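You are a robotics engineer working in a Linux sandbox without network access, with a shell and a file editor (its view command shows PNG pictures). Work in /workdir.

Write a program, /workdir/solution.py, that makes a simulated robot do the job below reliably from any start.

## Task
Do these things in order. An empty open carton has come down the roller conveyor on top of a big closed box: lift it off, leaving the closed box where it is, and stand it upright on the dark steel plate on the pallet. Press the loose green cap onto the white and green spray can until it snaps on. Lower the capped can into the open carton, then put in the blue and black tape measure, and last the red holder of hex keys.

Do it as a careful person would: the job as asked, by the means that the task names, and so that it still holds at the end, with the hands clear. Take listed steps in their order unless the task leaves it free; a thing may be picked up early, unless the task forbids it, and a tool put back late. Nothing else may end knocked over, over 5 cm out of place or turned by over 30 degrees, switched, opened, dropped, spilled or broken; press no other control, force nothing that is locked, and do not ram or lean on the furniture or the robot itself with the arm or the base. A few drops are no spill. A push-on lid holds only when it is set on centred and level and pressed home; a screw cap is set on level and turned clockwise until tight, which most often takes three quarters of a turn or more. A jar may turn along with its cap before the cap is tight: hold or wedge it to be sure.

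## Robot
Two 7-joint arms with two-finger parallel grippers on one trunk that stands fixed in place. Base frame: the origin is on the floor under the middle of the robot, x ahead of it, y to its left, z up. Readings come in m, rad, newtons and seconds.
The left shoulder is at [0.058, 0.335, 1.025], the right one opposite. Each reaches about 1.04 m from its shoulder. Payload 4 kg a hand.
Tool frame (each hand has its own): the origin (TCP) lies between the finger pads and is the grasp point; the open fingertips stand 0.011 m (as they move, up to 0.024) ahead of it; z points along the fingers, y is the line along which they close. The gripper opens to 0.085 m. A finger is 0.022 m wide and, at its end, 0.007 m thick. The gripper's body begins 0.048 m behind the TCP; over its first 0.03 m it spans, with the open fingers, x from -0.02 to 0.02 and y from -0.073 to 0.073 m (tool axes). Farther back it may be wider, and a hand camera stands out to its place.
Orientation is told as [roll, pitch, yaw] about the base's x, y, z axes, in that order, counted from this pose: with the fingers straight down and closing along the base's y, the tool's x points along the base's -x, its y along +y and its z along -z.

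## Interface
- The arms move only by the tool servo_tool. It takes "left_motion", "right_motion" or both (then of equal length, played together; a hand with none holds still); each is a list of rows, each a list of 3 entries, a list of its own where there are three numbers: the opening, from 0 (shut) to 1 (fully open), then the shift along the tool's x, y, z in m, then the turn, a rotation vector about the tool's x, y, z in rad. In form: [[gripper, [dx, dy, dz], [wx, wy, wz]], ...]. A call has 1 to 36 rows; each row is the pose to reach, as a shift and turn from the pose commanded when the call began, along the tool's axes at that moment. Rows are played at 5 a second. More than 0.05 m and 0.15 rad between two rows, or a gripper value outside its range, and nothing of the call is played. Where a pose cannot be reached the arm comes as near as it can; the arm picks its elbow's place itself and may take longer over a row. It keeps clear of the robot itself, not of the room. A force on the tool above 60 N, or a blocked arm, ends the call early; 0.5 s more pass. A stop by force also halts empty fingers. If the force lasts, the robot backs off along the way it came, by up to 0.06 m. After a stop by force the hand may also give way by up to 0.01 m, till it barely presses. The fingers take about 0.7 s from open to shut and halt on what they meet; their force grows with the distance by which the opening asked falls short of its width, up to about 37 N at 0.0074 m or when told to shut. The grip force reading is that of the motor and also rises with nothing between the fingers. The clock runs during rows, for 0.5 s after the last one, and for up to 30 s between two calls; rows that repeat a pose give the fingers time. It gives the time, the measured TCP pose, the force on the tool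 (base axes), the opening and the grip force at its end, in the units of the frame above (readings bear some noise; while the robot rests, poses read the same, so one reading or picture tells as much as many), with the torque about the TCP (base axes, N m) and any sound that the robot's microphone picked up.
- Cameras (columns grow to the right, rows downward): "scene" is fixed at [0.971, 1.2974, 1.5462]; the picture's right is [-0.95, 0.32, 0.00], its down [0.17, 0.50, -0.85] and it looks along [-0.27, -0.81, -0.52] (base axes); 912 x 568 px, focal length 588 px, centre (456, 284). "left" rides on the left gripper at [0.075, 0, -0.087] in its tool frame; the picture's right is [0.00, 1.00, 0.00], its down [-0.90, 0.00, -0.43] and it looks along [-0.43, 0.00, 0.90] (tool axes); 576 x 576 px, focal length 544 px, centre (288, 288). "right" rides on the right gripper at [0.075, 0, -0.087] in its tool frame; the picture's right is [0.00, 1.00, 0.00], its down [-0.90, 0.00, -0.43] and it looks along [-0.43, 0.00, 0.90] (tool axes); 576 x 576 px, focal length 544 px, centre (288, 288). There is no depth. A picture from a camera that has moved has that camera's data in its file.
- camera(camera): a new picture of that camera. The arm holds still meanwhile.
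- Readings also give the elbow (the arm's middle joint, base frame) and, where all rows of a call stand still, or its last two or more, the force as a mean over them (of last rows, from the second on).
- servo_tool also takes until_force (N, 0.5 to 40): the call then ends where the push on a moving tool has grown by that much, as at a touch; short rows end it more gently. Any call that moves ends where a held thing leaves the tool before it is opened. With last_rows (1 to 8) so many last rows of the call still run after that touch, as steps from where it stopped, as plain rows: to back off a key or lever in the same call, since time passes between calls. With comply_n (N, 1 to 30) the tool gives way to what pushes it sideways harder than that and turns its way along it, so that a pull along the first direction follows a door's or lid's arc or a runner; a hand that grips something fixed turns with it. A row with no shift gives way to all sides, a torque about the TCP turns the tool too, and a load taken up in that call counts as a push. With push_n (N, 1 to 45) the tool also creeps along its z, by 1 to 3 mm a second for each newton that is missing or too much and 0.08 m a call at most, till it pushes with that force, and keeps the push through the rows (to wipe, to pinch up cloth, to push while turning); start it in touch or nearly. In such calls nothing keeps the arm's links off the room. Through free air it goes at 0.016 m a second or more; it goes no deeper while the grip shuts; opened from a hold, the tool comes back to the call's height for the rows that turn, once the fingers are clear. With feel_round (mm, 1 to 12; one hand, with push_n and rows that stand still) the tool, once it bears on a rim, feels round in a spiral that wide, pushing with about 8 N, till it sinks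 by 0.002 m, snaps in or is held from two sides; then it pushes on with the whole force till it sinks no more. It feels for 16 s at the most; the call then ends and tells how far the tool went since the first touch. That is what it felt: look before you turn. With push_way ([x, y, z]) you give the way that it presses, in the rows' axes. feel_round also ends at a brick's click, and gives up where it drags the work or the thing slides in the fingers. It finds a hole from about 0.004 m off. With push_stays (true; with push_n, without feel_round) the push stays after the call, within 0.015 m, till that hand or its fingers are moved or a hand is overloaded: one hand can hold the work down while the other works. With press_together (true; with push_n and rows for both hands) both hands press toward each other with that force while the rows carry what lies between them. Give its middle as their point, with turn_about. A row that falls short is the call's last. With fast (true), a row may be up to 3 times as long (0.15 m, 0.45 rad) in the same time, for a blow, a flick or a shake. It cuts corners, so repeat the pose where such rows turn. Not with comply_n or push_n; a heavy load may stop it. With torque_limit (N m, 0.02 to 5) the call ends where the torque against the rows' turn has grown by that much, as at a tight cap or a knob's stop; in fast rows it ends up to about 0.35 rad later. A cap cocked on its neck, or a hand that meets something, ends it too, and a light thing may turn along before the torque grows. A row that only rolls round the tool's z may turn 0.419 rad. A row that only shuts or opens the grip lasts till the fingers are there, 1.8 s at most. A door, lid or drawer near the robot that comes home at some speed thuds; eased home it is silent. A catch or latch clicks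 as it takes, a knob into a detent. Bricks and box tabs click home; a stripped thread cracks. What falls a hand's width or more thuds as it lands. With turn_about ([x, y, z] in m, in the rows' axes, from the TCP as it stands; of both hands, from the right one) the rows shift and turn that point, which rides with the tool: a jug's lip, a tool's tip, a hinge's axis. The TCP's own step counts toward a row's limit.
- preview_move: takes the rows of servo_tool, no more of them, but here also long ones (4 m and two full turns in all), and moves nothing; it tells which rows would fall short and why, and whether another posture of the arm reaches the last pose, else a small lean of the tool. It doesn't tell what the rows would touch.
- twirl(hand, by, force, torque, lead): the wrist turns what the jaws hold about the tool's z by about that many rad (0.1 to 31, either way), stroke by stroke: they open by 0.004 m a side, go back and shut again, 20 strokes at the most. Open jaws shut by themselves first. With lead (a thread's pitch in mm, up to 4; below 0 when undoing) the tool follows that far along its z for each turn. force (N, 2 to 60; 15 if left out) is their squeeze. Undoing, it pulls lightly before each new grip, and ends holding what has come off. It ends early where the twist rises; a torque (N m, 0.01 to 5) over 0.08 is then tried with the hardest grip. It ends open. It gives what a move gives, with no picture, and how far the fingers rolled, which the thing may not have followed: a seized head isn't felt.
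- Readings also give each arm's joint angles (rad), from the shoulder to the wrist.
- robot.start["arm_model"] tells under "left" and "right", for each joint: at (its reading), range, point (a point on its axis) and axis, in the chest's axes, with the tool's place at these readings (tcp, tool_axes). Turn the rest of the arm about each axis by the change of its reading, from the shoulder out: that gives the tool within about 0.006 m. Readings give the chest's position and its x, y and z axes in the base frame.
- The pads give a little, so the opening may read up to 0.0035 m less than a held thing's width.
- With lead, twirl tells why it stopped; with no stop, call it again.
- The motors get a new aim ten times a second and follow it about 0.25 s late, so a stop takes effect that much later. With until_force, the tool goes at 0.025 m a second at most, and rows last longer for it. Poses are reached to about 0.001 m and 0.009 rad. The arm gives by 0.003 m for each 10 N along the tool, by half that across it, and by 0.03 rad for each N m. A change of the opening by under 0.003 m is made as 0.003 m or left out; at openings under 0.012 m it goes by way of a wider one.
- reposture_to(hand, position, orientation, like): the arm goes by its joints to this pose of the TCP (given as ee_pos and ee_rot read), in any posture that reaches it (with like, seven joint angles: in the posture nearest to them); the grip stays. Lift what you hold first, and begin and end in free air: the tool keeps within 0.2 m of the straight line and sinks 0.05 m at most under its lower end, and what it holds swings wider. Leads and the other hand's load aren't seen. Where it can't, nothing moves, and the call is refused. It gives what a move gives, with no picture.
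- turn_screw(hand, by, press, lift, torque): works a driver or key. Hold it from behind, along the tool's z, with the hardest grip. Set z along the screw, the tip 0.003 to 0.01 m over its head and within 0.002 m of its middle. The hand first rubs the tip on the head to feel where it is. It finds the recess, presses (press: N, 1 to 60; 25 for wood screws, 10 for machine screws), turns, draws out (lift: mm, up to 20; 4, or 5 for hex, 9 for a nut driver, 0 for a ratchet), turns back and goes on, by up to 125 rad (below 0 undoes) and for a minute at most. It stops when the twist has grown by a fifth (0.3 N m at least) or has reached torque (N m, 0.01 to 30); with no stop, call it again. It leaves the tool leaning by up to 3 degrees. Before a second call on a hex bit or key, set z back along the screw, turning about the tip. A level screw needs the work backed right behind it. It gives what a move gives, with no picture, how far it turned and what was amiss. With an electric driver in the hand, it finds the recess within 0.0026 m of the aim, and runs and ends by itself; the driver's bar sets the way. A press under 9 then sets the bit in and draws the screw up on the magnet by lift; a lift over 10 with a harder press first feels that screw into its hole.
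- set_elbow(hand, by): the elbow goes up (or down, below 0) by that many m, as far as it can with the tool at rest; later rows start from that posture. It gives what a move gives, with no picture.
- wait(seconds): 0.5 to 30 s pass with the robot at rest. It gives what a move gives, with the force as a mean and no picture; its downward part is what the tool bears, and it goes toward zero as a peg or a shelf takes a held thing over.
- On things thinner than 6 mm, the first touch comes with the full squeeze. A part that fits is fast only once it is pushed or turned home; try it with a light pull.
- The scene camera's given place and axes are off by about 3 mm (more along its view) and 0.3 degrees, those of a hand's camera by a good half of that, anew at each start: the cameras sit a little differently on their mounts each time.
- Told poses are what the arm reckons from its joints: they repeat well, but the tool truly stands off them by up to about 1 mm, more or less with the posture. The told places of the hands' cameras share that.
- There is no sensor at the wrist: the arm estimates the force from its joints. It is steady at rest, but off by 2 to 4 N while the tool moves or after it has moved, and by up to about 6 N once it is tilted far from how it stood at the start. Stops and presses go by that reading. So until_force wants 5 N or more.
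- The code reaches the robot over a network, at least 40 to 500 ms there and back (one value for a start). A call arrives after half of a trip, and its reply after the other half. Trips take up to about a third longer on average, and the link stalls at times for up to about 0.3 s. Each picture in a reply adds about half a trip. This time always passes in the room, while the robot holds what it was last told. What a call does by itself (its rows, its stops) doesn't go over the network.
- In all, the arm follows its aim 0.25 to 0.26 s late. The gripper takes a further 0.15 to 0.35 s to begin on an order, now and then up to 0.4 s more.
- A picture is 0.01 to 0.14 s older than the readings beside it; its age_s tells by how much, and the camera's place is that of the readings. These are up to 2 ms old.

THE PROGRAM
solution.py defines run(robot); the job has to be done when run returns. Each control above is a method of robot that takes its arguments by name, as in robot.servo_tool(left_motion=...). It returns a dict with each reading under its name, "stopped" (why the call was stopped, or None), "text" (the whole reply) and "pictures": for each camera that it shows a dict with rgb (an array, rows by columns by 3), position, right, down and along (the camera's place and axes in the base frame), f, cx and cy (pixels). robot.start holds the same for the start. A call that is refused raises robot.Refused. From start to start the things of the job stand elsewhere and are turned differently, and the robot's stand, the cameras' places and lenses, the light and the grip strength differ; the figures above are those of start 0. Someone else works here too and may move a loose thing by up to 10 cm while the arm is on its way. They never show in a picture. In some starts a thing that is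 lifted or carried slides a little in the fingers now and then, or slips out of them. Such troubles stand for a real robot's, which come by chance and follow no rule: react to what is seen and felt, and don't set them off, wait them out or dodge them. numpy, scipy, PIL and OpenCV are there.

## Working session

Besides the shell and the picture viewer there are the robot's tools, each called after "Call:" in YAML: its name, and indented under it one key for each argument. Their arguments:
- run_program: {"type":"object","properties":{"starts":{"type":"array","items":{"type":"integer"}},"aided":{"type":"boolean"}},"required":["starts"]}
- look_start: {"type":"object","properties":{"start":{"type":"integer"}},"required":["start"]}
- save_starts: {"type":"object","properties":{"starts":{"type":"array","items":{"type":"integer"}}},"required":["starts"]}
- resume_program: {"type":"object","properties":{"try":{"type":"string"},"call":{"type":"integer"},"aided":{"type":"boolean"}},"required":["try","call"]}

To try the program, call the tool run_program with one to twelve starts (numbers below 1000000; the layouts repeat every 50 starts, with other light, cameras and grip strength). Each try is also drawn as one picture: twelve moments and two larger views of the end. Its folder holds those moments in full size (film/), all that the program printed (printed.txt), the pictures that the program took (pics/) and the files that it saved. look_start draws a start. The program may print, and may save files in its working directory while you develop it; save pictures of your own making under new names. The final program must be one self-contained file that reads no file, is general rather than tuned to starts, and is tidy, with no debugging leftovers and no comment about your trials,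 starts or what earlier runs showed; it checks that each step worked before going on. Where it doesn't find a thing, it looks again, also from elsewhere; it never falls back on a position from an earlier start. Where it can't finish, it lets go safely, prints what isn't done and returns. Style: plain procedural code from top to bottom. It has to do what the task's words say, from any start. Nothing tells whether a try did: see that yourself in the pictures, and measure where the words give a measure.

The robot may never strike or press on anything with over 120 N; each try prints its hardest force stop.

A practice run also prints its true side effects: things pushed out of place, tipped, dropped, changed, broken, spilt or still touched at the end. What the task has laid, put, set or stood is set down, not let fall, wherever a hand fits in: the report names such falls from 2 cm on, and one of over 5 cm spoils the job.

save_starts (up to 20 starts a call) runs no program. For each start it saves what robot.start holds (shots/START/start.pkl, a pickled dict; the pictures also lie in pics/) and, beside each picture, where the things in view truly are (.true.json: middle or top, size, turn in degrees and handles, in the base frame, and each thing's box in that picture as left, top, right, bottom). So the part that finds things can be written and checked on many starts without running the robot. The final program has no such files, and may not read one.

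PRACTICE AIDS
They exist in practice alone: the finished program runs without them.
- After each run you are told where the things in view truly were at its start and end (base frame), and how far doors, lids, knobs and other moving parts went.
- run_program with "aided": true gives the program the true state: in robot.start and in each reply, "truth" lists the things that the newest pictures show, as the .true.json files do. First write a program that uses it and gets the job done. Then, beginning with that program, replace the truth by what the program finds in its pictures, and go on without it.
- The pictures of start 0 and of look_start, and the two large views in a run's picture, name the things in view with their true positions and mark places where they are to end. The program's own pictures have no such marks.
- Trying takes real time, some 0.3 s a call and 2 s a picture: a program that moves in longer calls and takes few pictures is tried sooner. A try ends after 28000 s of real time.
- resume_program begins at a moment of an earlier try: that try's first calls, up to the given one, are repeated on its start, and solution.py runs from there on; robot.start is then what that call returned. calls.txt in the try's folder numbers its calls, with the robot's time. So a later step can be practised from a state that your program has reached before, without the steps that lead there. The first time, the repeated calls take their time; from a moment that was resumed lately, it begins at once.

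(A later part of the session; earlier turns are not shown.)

```bash
cd /workdir && ls && wc -l src/*.py && cat build.sh && cat src/a_base.py
```

```text
build.sh
cal.py
cal2.py
exp1.py
exp2.py
exp3.py
exp4.py
lib.py
ml.sh
mon.py
mot.py
pics
runs
shots
sl.sh
solution.py
src
src_v1
start0
t1.py
t2.py
t3.py
t4.py
t5.py
tab.py
tm.py
tp.py
tp2.py
tr.py
ts.py
tv.py
tv2.py
v
x1.py
  253 src/a_base.py
  211 src/b_see.py
  160 src/c_plan.py
  435 src/d_job.py
   50 src/z_dev.py
 1109 total
#!/bin/sh
cd /workdir
if [ "$1" = final ]; then cat src/a_base.py src/b_see.py src/c_plan.py src/d_job.py > solution.py
else cat src/a_base.py src/b_see.py src/c_plan.py src/d_job.py src/z_dev.py $1 > solution.py; fi
python3 -c "import ast;ast.parse(open('solution.py').read())" && wc -l solution.py
"""Moves an open carton from the conveyor to the steel plate, caps the spray can and packs the carton.

Things are found by fitting their outlines to the hand cameras' pictures. A thing's pose is (x, y, z of its foot, yaw);
a tool pose is (point, axes). The left hand lifts the carton and hands it to the right hand, which does the rest.
"""
import cv2
import numpy as np
from scipy.spatial.transform import Rotation

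UP = np.array([0.0, 0.0, 1.0])
LEVEL = np.array([1.0, 1.0, 0.0])
FINGERS_DOWN = np.diag([1.0, -1.0, -1.0])
SHOULDER = {"left": np.array([0.058, 0.335, 1.025]), "right": np.array([0.058, -0.335, 1.025])}
UPPER_ARM, FOREARM, WRIST_TO_TCP = 0.421, 0.314, 0.309
REACH = 0.724
CAMERA_AT = np.array([0.075, 0.0, -0.087])
CAMERA_PITCH = 0.444
FULL_OPENING = 0.085

CARTON = (0.304, 0.228, 0.18)
CAP_SEAT = 0.13
SIZES = {"carton": CARTON, "cap": (0.065, 0.065, 0.046), "can": (0.066, 0.066, 0.162),
         "capped can": (0.066, 0.066, 0.176), "lying can": (0.176, 0.066, 0.066),
         "tape": (0.072, 0.032, 0.067), "lying tape": (0.072, 0.067, 0.032), "key holder": (0.105, 0.036, 0.028)}
GOOD_FIT = {"carton": 0.33, "cap": 0.35, "can": 0.28, "capped can": 0.35, "lying can": 0.3,
            "tape": 0.32, "lying tape": 0.32, "key holder": 0.3}
MAP_CELL, MAP_HALF = 0.005, 220

# Foot heights to be searched, and where to look, as (degrees, distance) from the shoulder.
PLATE_HEIGHTS = np.arange(0.62, 0.87, 0.04)
CARTON_HEIGHTS = np.arange(0.7, 1.0, 0.03)
SURVEY_LOOKS = [(25, 0.65), (-5, 0.65), (-35, 0.6), (-65, 0.55)]
NEAR_LOOKS = [(-40, 0.35), (0, 0.4), (-80, 0.4)]
FAR_LOOKS = [(20, 0.9), (-5, 0.9), (-30, 0.9)]
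CARTON_LOOKS = [(15, 0.82), (62, 0.58), (40, 0.7), (75, 0.45), (75, 0.75), (0, 0.65)]

HANDOVER = np.array([0.576, 0.0, 0.0])
CARRY_HEIGHT = 0.21
RIGHT_WALL_TILT = np.radians(20)
TILTS, FAR_TILTS, SKEWS = (0, 8, 15, 22, 30, 38, 45), (15, 30, 38, 45, 52, 60, 68), (0, 20, 32, 44)
CAP_GRIP = 0.062
ATTEMPTS = 6

state = {}
things = {}
held = {}


class Mishap(Exception):
    """A step went wrong and may be tried again."""


# ---------------------------------------------------------------- geometry

def wrap(angle):
    return (angle + np.pi) % (2 * np.pi) - np.pi


def flat(angle):
    """Level unit vector that points along the angle."""
    return np.stack([np.cos(angle), np.sin(angle), np.zeros_like(angle)], -1)


def yawed(angle):
    return Rotation.from_rotvec(np.multiply.outer(angle, UP)).as_matrix()


def apart(first, second):
    """Level distance between points or poses."""
    return np.linalg.norm(first[..., :2] - second[..., :2], axis=-1)


def tool_axes(heading, tilt, cant=0.0):
    """Tool axes with the camera's side toward heading and the fingers tilted that way from straight down."""
    angles = np.stack(np.broadcast_arrays(heading, -np.asarray(tilt), cant), -1)
    return Rotation.from_euler("ZYX", angles).as_matrix() @ FINGERS_DOWN


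def tool_angles(axes):
    heading, pitch, cant = Rotation.from_matrix(axes @ FINGERS_DOWN).as_euler("ZYX").T
    return heading, -pitch, cant


def bearing(hand, point):
    offset = point - SHOULDER[hand]
    return np.arctan2(offset[..., 1], offset[..., 0])


def around(hand, degrees, radius, height):
    """The point at that bearing and distance from the shoulder."""
    return SHOULDER[hand] * LEVEL + np.asarray(radius)[..., None] * flat(np.radians(degrees)) + height * UP


def within_reach(hand, point, axes):
    """The point, drawn level toward the shoulder as far as the arm's length asks."""
    wrist = point - WRIST_TO_TCP * axes[..., 2] - SHOULDER[hand]
    radius = np.hypot(wrist[..., 0], wrist[..., 1])
    allowed = np.sqrt(np.maximum(REACH ** 2 - wrist[..., 2] ** 2, 0.01))
    return point - wrist * LEVEL * np.maximum(1 - allowed / radius, 0)[..., None]


def arm_shape(hand, point, axes):
    """Azimuth, shoulder lean, elbow bend, wrist bend and wrist roll with the elbow up, and the shoulder-to-wrist span."""
    wrist = point - WRIST_TO_TCP * axes[..., 2]
    offset = wrist - SHOULDER[hand]
    full_span = np.linalg.norm(offset, axis=-1)
    span = np.clip(full_span, 0.15, UPPER_ARM + FOREARM - 1e-4)
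    azimuth = bearing(hand, wrist)
    lean = np.arccos(offset[..., 2] / full_span) - np.arccos((UPPER_ARM ** 2 + span ** 2 - FOREARM ** 2) / (2 * UPPER_ARM * span))
    elbow_bend = np.arccos((span ** 2 - UPPER_ARM ** 2 - FOREARM ** 2) / (2 * UPPER_ARM * FOREARM))
    forearm = np.sin(lean + elbow_bend)[..., None] * flat(azimuth) + np.cos(lean + elbow_bend)[..., None] * UP
    wrist_bend = np.arccos(np.clip(np.sum(forearm * axes[..., 2], -1), -1, 1))
    return azimuth, lean, elbow_bend, wrist_bend, wrap(tool_angles(axes)[0] - azimuth), full_span


def ease(hand, point, axes):
    """How comfortably the arm holds a tool pose: 1 at best, below 0 if it cannot."""
    _, lean, elbow_bend, wrist_bend, roll, span = arm_shape(hand, point, axes)
    margins = [(REACH - span) / 0.04, (2.45 - elbow_bend) / 0.2, (2.0 - wrist_bend) / 0.12, (2.3 - abs(roll)) / 0.7,
               0.3 + 2.5 * np.maximum(lean, 0)]
    return np.minimum(np.min(margins, 0), 1)


def overlook(hand, target, distance):
    """An easy tool pose whose camera looks down at the target from that distance."""
    dip, swing = np.radians(np.mgrid[50:116:3, -45:46:15]).reshape(2, -1)
    heading = bearing(hand, target) + swing
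    axes = tool_axes(heading, np.pi / 2 - dip + CAMERA_PITCH)
    points = target - distance * (np.cos(dip)[:, None] * flat(heading) - np.sin(dip)[:, None] * UP) - axes @ CAMERA_AT
    best = np.argmax(ease(hand, points, axes) - 0.5 * abs(dip - 1.5) - 0.5 * abs(swing))
    return within_reach(hand, points[best], axes[best]), axes[best]


# ---------------------------------------------------------------- moving

def tool_pose(hand):
    reading = state["reading"]
    turn = Rotation.from_euler("xyz", reading[hand + "_ee_rot"]).as_matrix()
    return np.array(reading[hand + "_ee_pos"]), turn @ np.diag([-1.0, 1.0, -1.0])


def command(mover, control, **arguments):
    """Calls a control of the robot, heeds the cap's sounds and a slip, and tells why the call stopped, if it did."""
    reading = state["reading"] = getattr(state["robot"], control)(**arguments)
    sound = str(reading.get("heard"))
    state["cap on"] = ("snap" in sound or state["cap on"]) and "pop" not in sound
    for side, name in held.items():
        if name and (reading[side + "_grip_width"] < 0.004 or side == mover and "left the tool" in str(reading["stopped"])):
            held[side] = None
            things[name][:2] = tool_pose(side)[0][:2]
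            raise Mishap(f"The {name} slipped out of the {side} hand.")
    return reading["stopped"]


def send(hand, steps, **options):
    """Plays (shift, turn) steps at the hand's present opening."""
    rows = [[state["opening"][hand] / FULL_OPENING, list(map(float, shift)), list(map(float, turn))] for shift, turn in steps]
    return command(hand, "servo_tool", **{hand + "_motion": rows}, **options)


def grip(hand, opening):
    """Drives the fingers toward the opening and gives the width that they reach."""
    held[hand] = None
    if state["opening"][hand] != min(opening, FULL_OPENING):
        state["opening"][hand] = min(opening, FULL_OPENING)
        send(hand, [(np.zeros(3), np.zeros(3))])
    return state["reading"][hand + "_grip_width"]


def leg(hand, start, end, speed):
    """Poses from start to end, one a row; long ways swing round the shoulder, and a load rises slowly at arm's length."""
    ends = []
    for point, axes in (start, end):
        heading, tilt, cant = tool_angles(axes)
        azimuth = bearing(hand, point)
        ends.append(np.array([azimuth, apart(point, SHOULDER[hand]), point[2], wrap(heading - azimuth), tilt, cant]))
    if abs(ends[0][3]) > 2.6:
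        last_joint = state["reading"][hand + "_joint angles"][6] * (1 if hand == "right" else -1)
        ends[0][3] = last_joint + wrap(ends[0][3] - last_joint)
    share = np.linspace(0, 1, 200)[:, None]
    azimuth, radius, height, roll, tilt, cant = (ends[0] * (1 - share) + ends[1] * share).T
    points = SHOULDER[hand] * LEVEL + radius[:, None] * flat(azimuth) + height[:, None] * UP
    if abs(ends[1][0] - ends[0][0]) < 0.6:
        points = start[0] * (1 - share) + end[0] * share
    axes = tool_axes(azimuth + roll, tilt, cant)
    points = within_reach(hand, points, axes)
    turns = Rotation.from_matrix(axes[:-1].transpose(0, 2, 1) @ axes[1:]).magnitude()
    effort = np.maximum(np.linalg.norm(np.diff(points, axis=0), axis=1) / 0.044, turns / 0.132) / speed
    if held[hand]:
        climb = np.interp(apart(points[1:], SHOULDER[hand]), [0.7, 0.85], [0.044, 0.007])
        effort = np.maximum(effort, np.diff(points[:, 2]) / climb)
    effort = np.concatenate([[0], np.cumsum(effort)])
    count = max(1, int(np.ceil(effort[-1])))
    picks = np.searchsorted(effort, effort[-1] * np.arange(1, count) / count)
    return [(points[i], axes[i]) for i in [*picks, -1]]


def is_at(hand, pose):
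    point, axes = tool_pose(hand)
    return np.linalg.norm(point - pose[0]) < 0.006 and Rotation.from_matrix(pose[1].T @ axes).magnitude() < 0.06


def play(hand, poses):
    """Plays poses from where the tool is; tells whether it got to the last one."""
    origin, frame = tool_pose(hand)
    stopped = send(hand, [((point - origin) @ frame, Rotation.from_matrix(frame.T @ axes).as_rotvec()) for point, axes in poses])
    if stopped:
        raise Mishap(f"The {hand} arm {stopped}.")
    if not is_at(hand, poses[-1]):
        command(hand, "wait", seconds=1.5)
    return is_at(hand, poses[-1])


def move(hand, *waypoints, speed=1.0):
    """Takes the tool through the waypoints, all in free air."""
    poses = [tool_pose(hand)]
    for waypoint in waypoints:
        poses += leg(hand, poses[-1], waypoint, speed)
    for first in range(1, len(poses), 35):
        part = poses[first:first + 35]
        lead_in = leg(hand, tool_pose(hand), part[0], 1.1)[:-1]
        if not play(hand, lead_in + part) and not play(hand, leg(hand, tool_pose(hand), part[-1], 0.3)[:36]):
            raise Mishap(f"The {hand} arm fell short.")


def swing(hand, pose):
    """Goes to a pose high in free air and takes up the elbow-up posture there."""
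    azimuth, lean, elbow_bend, wrist_bend, roll, _ = map(float, arm_shape(hand, *pose))
    side = 1 if hand == "right" else -1
    turn = Rotation.from_matrix(pose[1] @ np.diag([-1.0, 1.0, -1.0])).as_euler("xyz")
    try:
        command(hand, "reposture_to", hand=hand, position=pose[0].tolist(), orientation=turn.tolist(),
                like=[side * azimuth, lean, 0, elbow_bend, 0, wrist_bend, side * roll])
    except state["robot"].Refused:
        move(hand, pose)


def slide(hand, shift, step=0.005, **options):
    """Shifts the tool straight, by that step a row, and tells why it stopped early, if it did."""
    count = max(1, int(np.ceil(np.linalg.norm(shift) / step)))
    stride = shift @ tool_pose(hand)[1] / count
    for first in range(0, count, 36):
        stopped = send(hand, [(stride * row, np.zeros(3)) for row in range(1, min(36, count - first) + 1)], **options)
        if stopped:
            return stopped
    return None


def lower(hand, height, slack=0.03):
    """Lowers a load until it rests, and tells whether it does so with the tool near that height."""
    slide(hand, min(height + 0.012 - tool_pose(hand)[0][2], 0) * UP, until_force=7)
    rests = slide(hand, -0.036 * UP, step=0.002, until_force=5) if tool_pose(hand)[0][2] < height + slack else None
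    return rests is not None
```

```bash
cd /workdir && cat src/b_see.py
```

```text
# ---------------------------------------------------------------- seeing

def ring(radius, height):
    return radius * flat(np.linspace(0, 2 * np.pi, 24, endpoint=False)) + height * UP


def rectangle(length, width, height):
    return np.array([[length, width, 0], [-length, width, 0], [-length, -width, 0], [length, -width, 0]]) / 2 + height * UP


def tape_flank(offset):
    """One side of the tape measure: a flat foot under a round back."""
    arch = [[0.0355 * np.cos(angle), offset, 0.035 + 0.036 * np.sin(angle)] for angle in np.linspace(0, np.pi, 9)]
    return np.array(arch + [[-0.033, offset, 0.0], [0.033, offset, 0.0]])


# Each look has outlines (points whose silhouette should lie on edges) and the colour shares inside the first one.
CAP_BODY = np.vstack([ring(0.0325, 0.0), ring(0.0325, 0.043), ring(0.029, 0.046)])
CAN_BODY = np.vstack([ring(0.033, 0.0), ring(0.033, 0.124), ring(0.0085, 0.161)])
TAPE_BODY = np.vstack([tape_flank(-0.015), tape_flank(0.015)])
LOOKS = {
    "carton": ([rectangle(0.3, 0.222, CARTON[2]), rectangle(0.312, 0.233, CARTON[2])], {"brown": 0.95}),
    "cap": ([CAP_BODY], {"green": 0.8}),
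    "can": ([CAN_BODY, ring(0.0325, 0.126), ring(0.013, 0.15)], {"pale": 0.45}),
    "capped can": ([CAP_BODY + CAP_SEAT * UP], {"green": 0.8}),
    "lying can": ([np.vstack([ring(0.033, -0.088), ring(0.033, 0.087)])[:, ::-1] + 0.033 * UP], {"green": 0.15, "pale": 0.2}),
    "tape": ([TAPE_BODY], {"blue": 0.04, "drab": 0.4}),
    "lying tape": ([TAPE_BODY[:, [0, 2, 1]] + [0, -0.0345, 0.016]], {"blue": 0.2, "drab": 0.15}),
    "key holder": ([np.vstack([rectangle(0.1, 0.038, 0.0), rectangle(0.105, 0.035, 0.026)])], {"red": 0.25}),
}
FINGER_TINT = np.array([-0.06, 0.0, 0.06])
SAMPLES = 64
SUPPORT = np.exp(2j * np.pi * (np.arange(24) + 0.37) / 24)


def colour_cast(picture):
    """A hand camera's tint, in logs of red, green and blue, read off the faces of the open fingers."""
    rows, columns = (np.indices(picture["rgb"].shape[:2]) - np.array([picture["cy"], picture["cx"]])[:, None, None]) / picture["f"]
    faces = picture["rgb"][(abs(rows - 0.35) < 0.07) & (abs(abs(columns) - 0.435) < 0.015)]
    tint = np.median(np.log(faces + 6.0), 0)
    return (tint - tint.mean() - FINGER_TINT).astype(np.float32)


def study(picture, cast=0.0, fingers_from=None):
    """Adds the colour maps and the part not hidden by the fingers to a picture."""
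    rgb = cv2.GaussianBlur(picture["rgb"].astype(np.float32), (0, 0), 0.8) + 6
    red, green, blue = (np.log(rgb) - cast).transpose(2, 0, 1)
    light, warmth = (red + green + blue) / 3, red - blue
    vividness = np.maximum(np.maximum(red, green), blue) - np.minimum(np.minimum(red, green), blue)
    rows, columns = np.indices(light.shape)
    clear = (rows > 3) & (columns > 3) & (rows < rows.max() - 3) & (columns < columns.max() - 3)
    if fingers_from is not None:
        clear &= (rows - picture["cy"] < 0.08 * picture["f"]) | (abs(columns - picture["cx"]) < fingers_from * picture["f"])
    colours = {"green": (green - red > 0.15) & (green - blue > 0.08),
               "red": (red - green > 0.3) & (abs(green - blue) < 0.3),
               "blue": (warmth < -0.45) & (blue - green > 0.22),
               "brown": (warmth > 0.22) & (green - blue > 0.08) & (abs(red - green - 0.15) < 0.2),
               "drab": (abs(warmth - 0.05) < 0.1) & (light < np.log(150)),
               "pale": (vividness < 0.25) & (light > np.log(105))}
    tones = np.dstack([light, 2 * warmth, 2 * (green - light)])
    return dict(picture, clear=clear.astype(np.float32), colours=colours, tones=tones, layers={})


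def beyond_load(view):
    """The view without the part that a thing between the fingers hides."""
    clear = view["clear"].copy()
    clear[int(view["cy"] - 0.11 * view["f"]):, int(view["cx"] - 0.33 * view["f"]):int(view["cx"] + 0.33 * view["f"])] = 0
    return dict(view, clear=clear, layers={})


def slopes(tones, blur):
    """Steps in the tones as complex numbers, without the broad shading that glare makes."""
    smooth = cv2.GaussianBlur(tones, (0, 0), blur) - cv2.GaussianBlur(tones, (0, 0), 4 * blur)
    return (cv2.Sobel(smooth, -1, 1, 0) + 1j * cv2.Sobel(smooth, -1, 0, 1)) * blur / 3


def layers(view, colours, blur):
    """Stack of the clear part, the edges (as doubled angles, weighted by how they stand out) and the named colours."""
    key = (blur, *colours)
    if key not in view["layers"]:
        slope = slopes(view["tones"], blur)
        energy = (abs(slope) ** 2).sum(-1)
        edges = (slope ** 2).sum(-1) / (energy + cv2.GaussianBlur(energy, (0, 0), 3 * blur) + 0.06 ** 2)
        shares = [cv2.GaussianBlur(view["colours"][colour].astype(np.float32), (0, 0), blur) for colour in colours]
        stack = np.dstack([np.ones_like(energy), edges.real, edges.imag] + shares) * view["clear"][..., None]
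        view["layers"] = {key: stack.astype(np.float32)}
    return view["layers"][key]


def project(view, points):
    """Pixels as complex numbers: column + i row."""
    offset = points - view["position"]
    depth = np.maximum(offset @ view["along"], 0.02)
    return view["cx"] + 1j * view["cy"] + view["f"] * (offset @ view["right"] + 1j * (offset @ view["down"])) / depth


def lookup(stack, pixels):
    columns, rows = (np.clip(part - 0.5, -2, 2000).astype(np.float32) for part in (pixels.real, pixels.imag))
    return cv2.remap(stack, columns, rows, cv2.INTER_LINEAR)


def silhouette(view, points, poses):
    """Evenly spread pixels round the outline of the points at each pose (x, y, z, yaw), and its directions there."""
    pixels = project(view, points @ yawed(poses[:, 3]).transpose(0, 2, 1) + poses[:, None, :3])
    corners = np.take_along_axis(pixels, (pixels[..., None] * SUPPORT.conj()).real.argmax(1), 1)
    sides = np.roll(corners, -1, 1) - corners + 1e-6
    shares = (abs(sides) / abs(sides).sum(1, keepdims=True)).ravel()
    ends, marks = np.cumsum(shares), (np.arange(len(poses) * SAMPLES) + 0.5) / SAMPLES
    index = np.searchsorted(ends, marks)
    side = sides.ravel()[index]
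    samples = corners.ravel()[index] + side * (1 - (ends[index] - marks) / shares[index])
    return samples.reshape(-1, SAMPLES), (side / abs(side)).reshape(-1, SAMPLES)


def agreement(views, name, poses, blur, least):
    """How well the look fits the views at each pose, from 0 to about 0.7.

    blur is the tolerance in metres; the fit counts for less where under the least share of the outline is in sight.
    """
    outlines, colours = LOOKS[name]
    inward = np.sqrt((np.arange(SAMPLES) * 0.618) % 1) * 0.95
    fit = seen = inside = 0
    for view in views:
        distance = np.linalg.norm(poses[:, :3].mean(0) + outlines[0].mean(0) - view["position"])
        stack = layers(view, colours, float(np.clip(np.round(blur * view["f"] / distance), 1, 8)))
        for outline in outlines:
            samples, direction = silhouette(view, outline, poses)
            values = lookup(stack, samples)
            fit = fit - ((values[..., 1] + 1j * values[..., 2]) * direction.conj() ** 2).real.mean(1) / len(outlines)
            seen = seen + values[..., 0].mean(1) / len(outlines)
            if outline is outlines[0]:
                middle = samples.mean(1, keepdims=True)
                inside = inside + lookup(stack, middle + inward * (samples - middle)).mean(1)
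    shares = inside[:, 3:] / (inside[:, :1] + 1e-6) / list(colours.values())
    return fit / np.maximum(seen, least) * np.minimum(shares, 1).min(1) ** 2


def polish(views, name, poses, spread, blur, least=0.8, rounds=12):
    """Climbs from each pose to the best fit near it; spread is the first step for x, y, z and yaw."""
    dice = np.random.default_rng(0)
    for step in range(rounds):
        shifts = dice.normal(size=(len(poses), 40, 4)) * np.array(spread) * 0.78 ** step
        shifts[:, 0] = 0
        sight = poses[:, :3] + LOOKS[name][0][0].mean(0) - views[0]["position"]
        shifts[..., :2] += shifts[..., 2:3] * (sight[:, :2] / sight[:, 2:])[:, None]
        trials = poses[:, None] + shifts
        scores = agreement(views, name, trials.reshape(-1, 4), blur, least).reshape(len(poses), -1)
        poses = trials[np.arange(len(poses)), scores.argmax(1)]
    return poses, scores.max(1)


def candidates(view, name, heights, allowed):
    """Poses at which the view shows the look's colours."""
    outlines, colours = LOOKS[name]
    length, width, _ = SIZES[name]
    middle = outlines[0].mean(0)
    rows, columns = np.mgrid[2:view["clear"].shape[0]:5, 2:view["clear"].shape[1]:5].reshape(2, -1)
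    rays = view["along"] + (np.outer(columns - view["cx"], view["right"]) + np.outer(rows - view["cy"], view["down"])) / view["f"]
    points = []
    for height in heights:
        depth = (height + middle[2] - view["position"][2]) / np.minimum(rays[:, 2], -0.1)
        feet = view["position"] + depth[:, None] * rays - middle
        usable = (depth > 0.05) & (view["clear"][rows, columns] > 0) & allowed(feet)
        if usable.any():
            window = int(0.7 * np.sqrt(length * width) * view["f"] / np.median(depth[usable])) + 1
            shares = [cv2.blur(view["colours"][colour].astype(np.float32), (window, window))[rows, columns] / share
                      for colour, share in colours.items()]
            points.append(feet[usable & (np.min(shares, 0) > 0.7)])
    points = np.vstack(points + [np.zeros((0, 3))])
    points = points[np.unique(np.round(points / max(0.005, length / 16)), axis=0, return_index=True)[1]]
    lopsided = abs(middle[:2]).max() > 0.001
    yaws = np.arange(0, np.pi * (1 + lopsided), np.pi / 14) if length > width else [0.0]
    return np.array([[*point, yaw] for point in points for yaw in yaws]).reshape(-1, 4)


def detect(view, name, heights, allowed):
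    """The best pose of a thing whose foot is at one of the heights and at an allowed point, and its fit."""
    poses = candidates(view, name, heights, allowed)
    if len(poses) == 0:
        return None, 0.0
    length, width, _ = SIZES[name]
    coarse = max(0.0035, length / 25)
    scores = np.concatenate([agreement([view], name, part, coarse, 0.8) for part in np.array_split(poses, len(poses) // 2000 + 1)])
    spread = np.array([coarse, coarse, np.ptp(heights) / len(heights) / 2, 0.1 * (length > width)])
    poses = poses[np.argsort(-scores)]
    distinct = np.unique(np.round(poses / [3 * coarse, 3 * coarse, 0.03, 0.4]), axis=0, return_index=True)[1]
    poses, scores = polish([view], name, poses[np.sort(distinct)[:20]], spread, coarse / 2, rounds=6)
    poses, scores = polish([view], name, poses[np.argsort(-scores)[:8]], spread / 3, 0.001)
    scores *= abs(poses[:, 2] - np.mean(heights)) <= np.ptp(heights) / 2 + 0.015
    return poses[scores.argmax()], scores.max()


def bare_steel(views, spot):
    """Map round a spot on the plate: how far each cell lies inside the smooth surface that reaches to that spot."""
    rows, columns = np.mgrid[-MAP_HALF:MAP_HALF, -MAP_HALF:MAP_HALF] * MAP_CELL
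    seen = rough = False
    for view in views:
        unscratched = study({"rgb": cv2.medianBlur(view["rgb"], 9)})["tones"]
        steps = cv2.dilate(np.linalg.norm(slopes(unscratched, 1.5), axis=-1).astype(np.float32), np.ones((5, 5)))
        values = lookup(np.dstack([view["clear"], steps]), project(view, spot + np.dstack([columns, rows, 0 * rows])))
        clear = cv2.erode(values[..., 0], np.ones((5, 5))) > 0.99
        seen, rough = seen | clear, rough | (clear & (values[..., 1] > 0.07))
    _, specks, facts, _ = cv2.connectedComponentsWithStats(rough.astype(np.uint8))
    rough &= facts[specks, cv2.CC_STAT_AREA] * MAP_CELL ** 2 > 0.035 ** 2
    room = cv2.distanceTransform((seen & ~rough).astype(np.uint8), cv2.DIST_L2, 5) * MAP_CELL
    _, regions = cv2.connectedComponents((room > 0.025).astype(np.uint8))
    sizes = np.bincount(regions.ravel())
    nearby = np.unique(regions[(np.hypot(rows, columns) < 0.3) & (regions > 0)])
    return room * (regions == nearby[sizes[nearby].argmax()])
```

```bash
cd /workdir && cat src/c_plan.py
```

```text
# ---------------------------------------------------------------- planning

def hand_balls(opening):
    """Balls (x, y, z, radius) in the tool frame that cover the fingers, the gripper, its camera and the wrist."""
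    half = opening / 2
    fingers = [[x, side * y, z, radius] for side in (1, -1) for x, y, z, radius in (
        (0.005, half + 0.004, 0.012, 0.007), (-0.005, half + 0.004, 0.012, 0.007), (0, half + 0.006, -0.008, 0.012),
        (0, half + 0.014, -0.032, 0.016), (0, 0.04 + 0.3 * half, -0.067, 0.021))]
    body = [[0, 0, -0.07, 0.028], [0.078, 0, -0.098, 0.033]] + [[0, 0, z, 0.048] for z in (-0.12, -0.17, -0.22, -0.28)]
    return np.array(fingers + body)


def clearance(centres, radii, ignore):
    """Least gap between each set of balls and the known things, other than those to be ignored."""
    least = np.full(len(centres), 0.2)
    for name, pose in things.items():
        if name not in ignore:
            length, width, height = SIZES[name]
            corner = width / 2 if length == width else 0.0
            local = (centres - pose[:3]) @ yawed(pose[3])
            beyond = abs(local[..., :2]) - [length / 2 - corner, width / 2 - corner]
            gap = np.linalg.norm(np.maximum(beyond, 0), axis=-1) + np.minimum(beyond.max(-1), 0) - corner
            if name == "carton":
                gap = np.maximum(-gap - 0.006, gap - 0.024)
            least = np.minimum(least, (np.hypot(np.maximum(gap, 0), np.maximum(local[..., 2] - height, 0)) - radii).min(1))
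    return least


def hold_height(name, tilt):
    """Height of the grasp point over the thing's foot."""
    length, width, height = SIZES[name]
    return max(height - 0.02 + (0.016 * tilt if length == width else 0), 0.029)


def approach_opening(name):
    return min(SIZES[name][1] + 0.034, FULL_OPENING)


def way_in(name, poses, tilt, loaded):
    """The tool's axes and its points at a thing's poses, just before them and up in free air."""
    axes = tool_axes(poses[..., 3], tilt)
    goal = poses[..., :3] + hold_height(name, tilt) * UP
    free_height = state["plate"] + CARTON[2] + 0.035 + (hold_height(name, tilt) if loaded else 0.035)
    if loaded:
        ready = goal + np.where(in_carton(poses), free_height - goal[..., 2], 0.045)[..., None] * UP
    else:
        ready = goal - 0.075 * axes[..., 2]
    above = within_reach("right", ready + np.maximum(free_height - ready[..., 2:], 0) * UP, axes)
    return axes, goal, ready, above


def merit(name, poses, tilt, loaded, ignore=()):
    """How safely the right hand gets to a thing at each pose, with or without that thing: 1 at best, below 0 not at all."""
    axes, goal, ready, above = way_in(name, poses, tilt, loaded)
    length, width, _ = SIZES[name]
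    balls = hand_balls(width + 0.014 if loaded else approach_opening(name))
    offsets, radii = balls[:, :3] @ axes.transpose(0, 2, 1), balls[:, 3]
    if loaded:
        along = np.linspace(-1, 1, 5)[:, None] * max(length / 2 - 0.3 * width, 0) * (length > width)
        offsets = np.concatenate([offsets, along * flat(poses[:, 3])[:, None] + (width / 2 - hold_height(name, tilt)) * UP], 1)
        radii = np.append(radii, [width / 2] * 5)
    path = [start + share * (end - start) for start, end in ((goal, ready), (ready, above)) for share in (0, 0.33, 0.67)]
    gap = np.min([clearance(point[:, None] + offsets, radii, (name, *ignore)) for point in path], 0)
    comfort = np.minimum(ease("right", goal, axes), ease("right", ready, axes) + 0.2)
    return np.minimum(comfort, (gap - 0.002) / 0.013) - 0.03 * abs(wrap(poses[:, 3] - bearing("right", goal)))


def ways_to_hold(name, pose, skew=0.0):
    """The thing's pose with each yaw that the jaws may take, skewed either way from square to its sides."""
    length, width, _ = SIZES[name]
    turns = np.arange(0, 2 * np.pi, np.pi / 12) if length == width else np.array([skew, -skew, np.pi + skew, np.pi - skew])
    return pose + np.outer(turns, [0, 0, 0, 1])


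def in_carton(poses):
    if "carton" not in things:
        return np.zeros(poses.shape[:-1], bool)
    local = (poses[..., :3] - things["carton"][:3]) @ yawed(things["carton"][3])
    return (abs(local[..., :2]) < np.array(CARTON[:2]) / 2).all(-1)


def carton_places(name):
    """Poses on the carton's floor, and a liking for those that leave the most room for what is still to come."""
    carton = things["carton"]
    along, across, turn = np.mgrid[-0.105:0.106:0.0075, -0.0675:0.068:0.0075, 0:2 * np.pi:np.pi / 4].reshape(3, -1)
    points = carton[:3] + np.stack([along, across, 0 * along + 0.006], -1) @ yawed(carton[3]).T
    poses = np.column_stack([points, carton[3] + turn])
    packed = [pose for other, pose in things.items() if other not in (name, "carton") and in_carton(pose)]
    if len(packed) == 0:
        return poses, 30 * (abs(along) + abs(across))
    if len(packed) == 1:
        full_end = np.sign((packed[0][:3] - carton[:3]) @ flat(carton[3]))
        return poses, 30 * (full_end * along - 0.02 * abs(np.cos(turn)))
    return poses, 0 * along


def best_place(name, places, tilt, ignore=()):
    """The best of the places for a thing held at that tilt, and its merit."""
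    poses, liking = places
    merits = merit(name, poses, tilt, True, ignore)
    best = np.argmax(np.where(merits >= merits.max() - 0.45 * abs(merits.max()), merits + liking, -np.inf))
    return poses[best], merits[best]


def best_hold(name, places, tilts, skews=(0,), ignore=()):
    """Jaw turn and tool tilt that suit both the thing and a place for it, and the lesser of the two merits."""
    options = [(-1, 0, 0, -1)]
    for tilt in np.radians(tilts):
        for skew in np.radians(skews):
            holds = ways_to_hold(name, things[name], skew)
            merits = np.minimum(merit(name, holds, tilt, False), merit(name, holds, tilt, True) + 0.3)
            if merits.max() > 0:
                worth = min(merits.max(), best_place(name, places, tilt, ignore)[1])
                options.append((worth * (1 - 0.7 * tilt) * (1 - skew), holds[merits.argmax(), 3] - things[name][3], tilt, worth))
    return max(options)[1:]


def near_places(name):
    """Poses on bare steel within easy reach, and a liking for those close to where the thing is."""
    degrees, radius, turn = np.mgrid[-80:45:3.0, 0.5:0.71:0.025, -0.6:0.61:0.3].reshape(3, -1)
    poses = np.column_stack([around("right", degrees, radius, state["plate"]), np.radians(degrees) + turn])
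    usable = (steel_margin(poses[:, :3]) > 0.05) & ~in_carton(poses)
    return poses[usable], (-2 * apart(poses, things[name]) - 4 * abs(radius - 0.6) - 0.3 * abs(turn))[usable]


def steel_margin(points):
    """How far each point lies inside the bare part of the plate."""
    centre, margins = state["steel"]
    cells = np.clip(np.round((points - centre)[..., :2] / MAP_CELL).astype(int) + MAP_HALF, 0, 2 * MAP_HALF - 1)
    return margins[cells[..., 1], cells[..., 0]]


def wall_hold(hand, carton, tilt):
    """Tool pose astride the middle of a wall: the short one behind the carton's yaw, or the long one to its right."""
    heading, reach_in = (carton[..., 3] - np.pi / 2, CARTON[0] / 2) if hand == "left" else (carton[..., 3], CARTON[1] / 2)
    depth = min(0.024, 0.048 * np.cos(tilt) - 0.02 * np.sin(tilt) - 0.01)
    return carton[..., :3] + (reach_in + 0.004) * flat(heading - np.pi / 2) + (CARTON[2] - depth) * UP, tool_axes(heading, tilt)


def carton_stand():
    """A pose for the carton on bare steel, clear of the other things and within easy reach."""
    degrees, radius, heading = np.mgrid[-85:40:2.0, 0.44:0.8:0.02, -np.pi:np.pi:np.pi / 18].reshape(3, -1)
    middles = around("right", degrees, radius, state["plate"])
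    roomy = steel_margin(middles) > CARTON[1] / 2 + 0.02
    middles, radius, heading = middles[roomy], radius[roomy], heading[roomy]
    if len(middles) == 0:
        raise Mishap("There is no free place for the carton on the plate.")
    edge = np.array([[x, y, 0] for x in np.linspace(-1, 1, 7) for y in np.linspace(-1, 1, 5)]) * (np.array(CARTON) / 2 + 0.022)
    footprint = middles[:, None] + edge @ yawed(heading).transpose(0, 2, 1)
    poses = np.column_stack([middles, heading])
    point, axes = wall_hold("right", poses, RIGHT_WALL_TILT)
    margins = [ease("right", point, axes), ease("right", point + 0.2 * UP, axes) + 0.3,
               (steel_margin(footprint).min(1) - 0.025) / 0.03, (clearance(footprint, 0.0, ["carton"]) - 0.035) / 0.055]
    worth = np.minimum(np.min(margins, 0), 1)
    best = np.argmax(worth - 4 * abs(radius - 0.54) * (worth > 0))
    if worth[best] <= 0:
        raise Mishap("There is no free place for the carton on the plate.")
    return poses[best]
```

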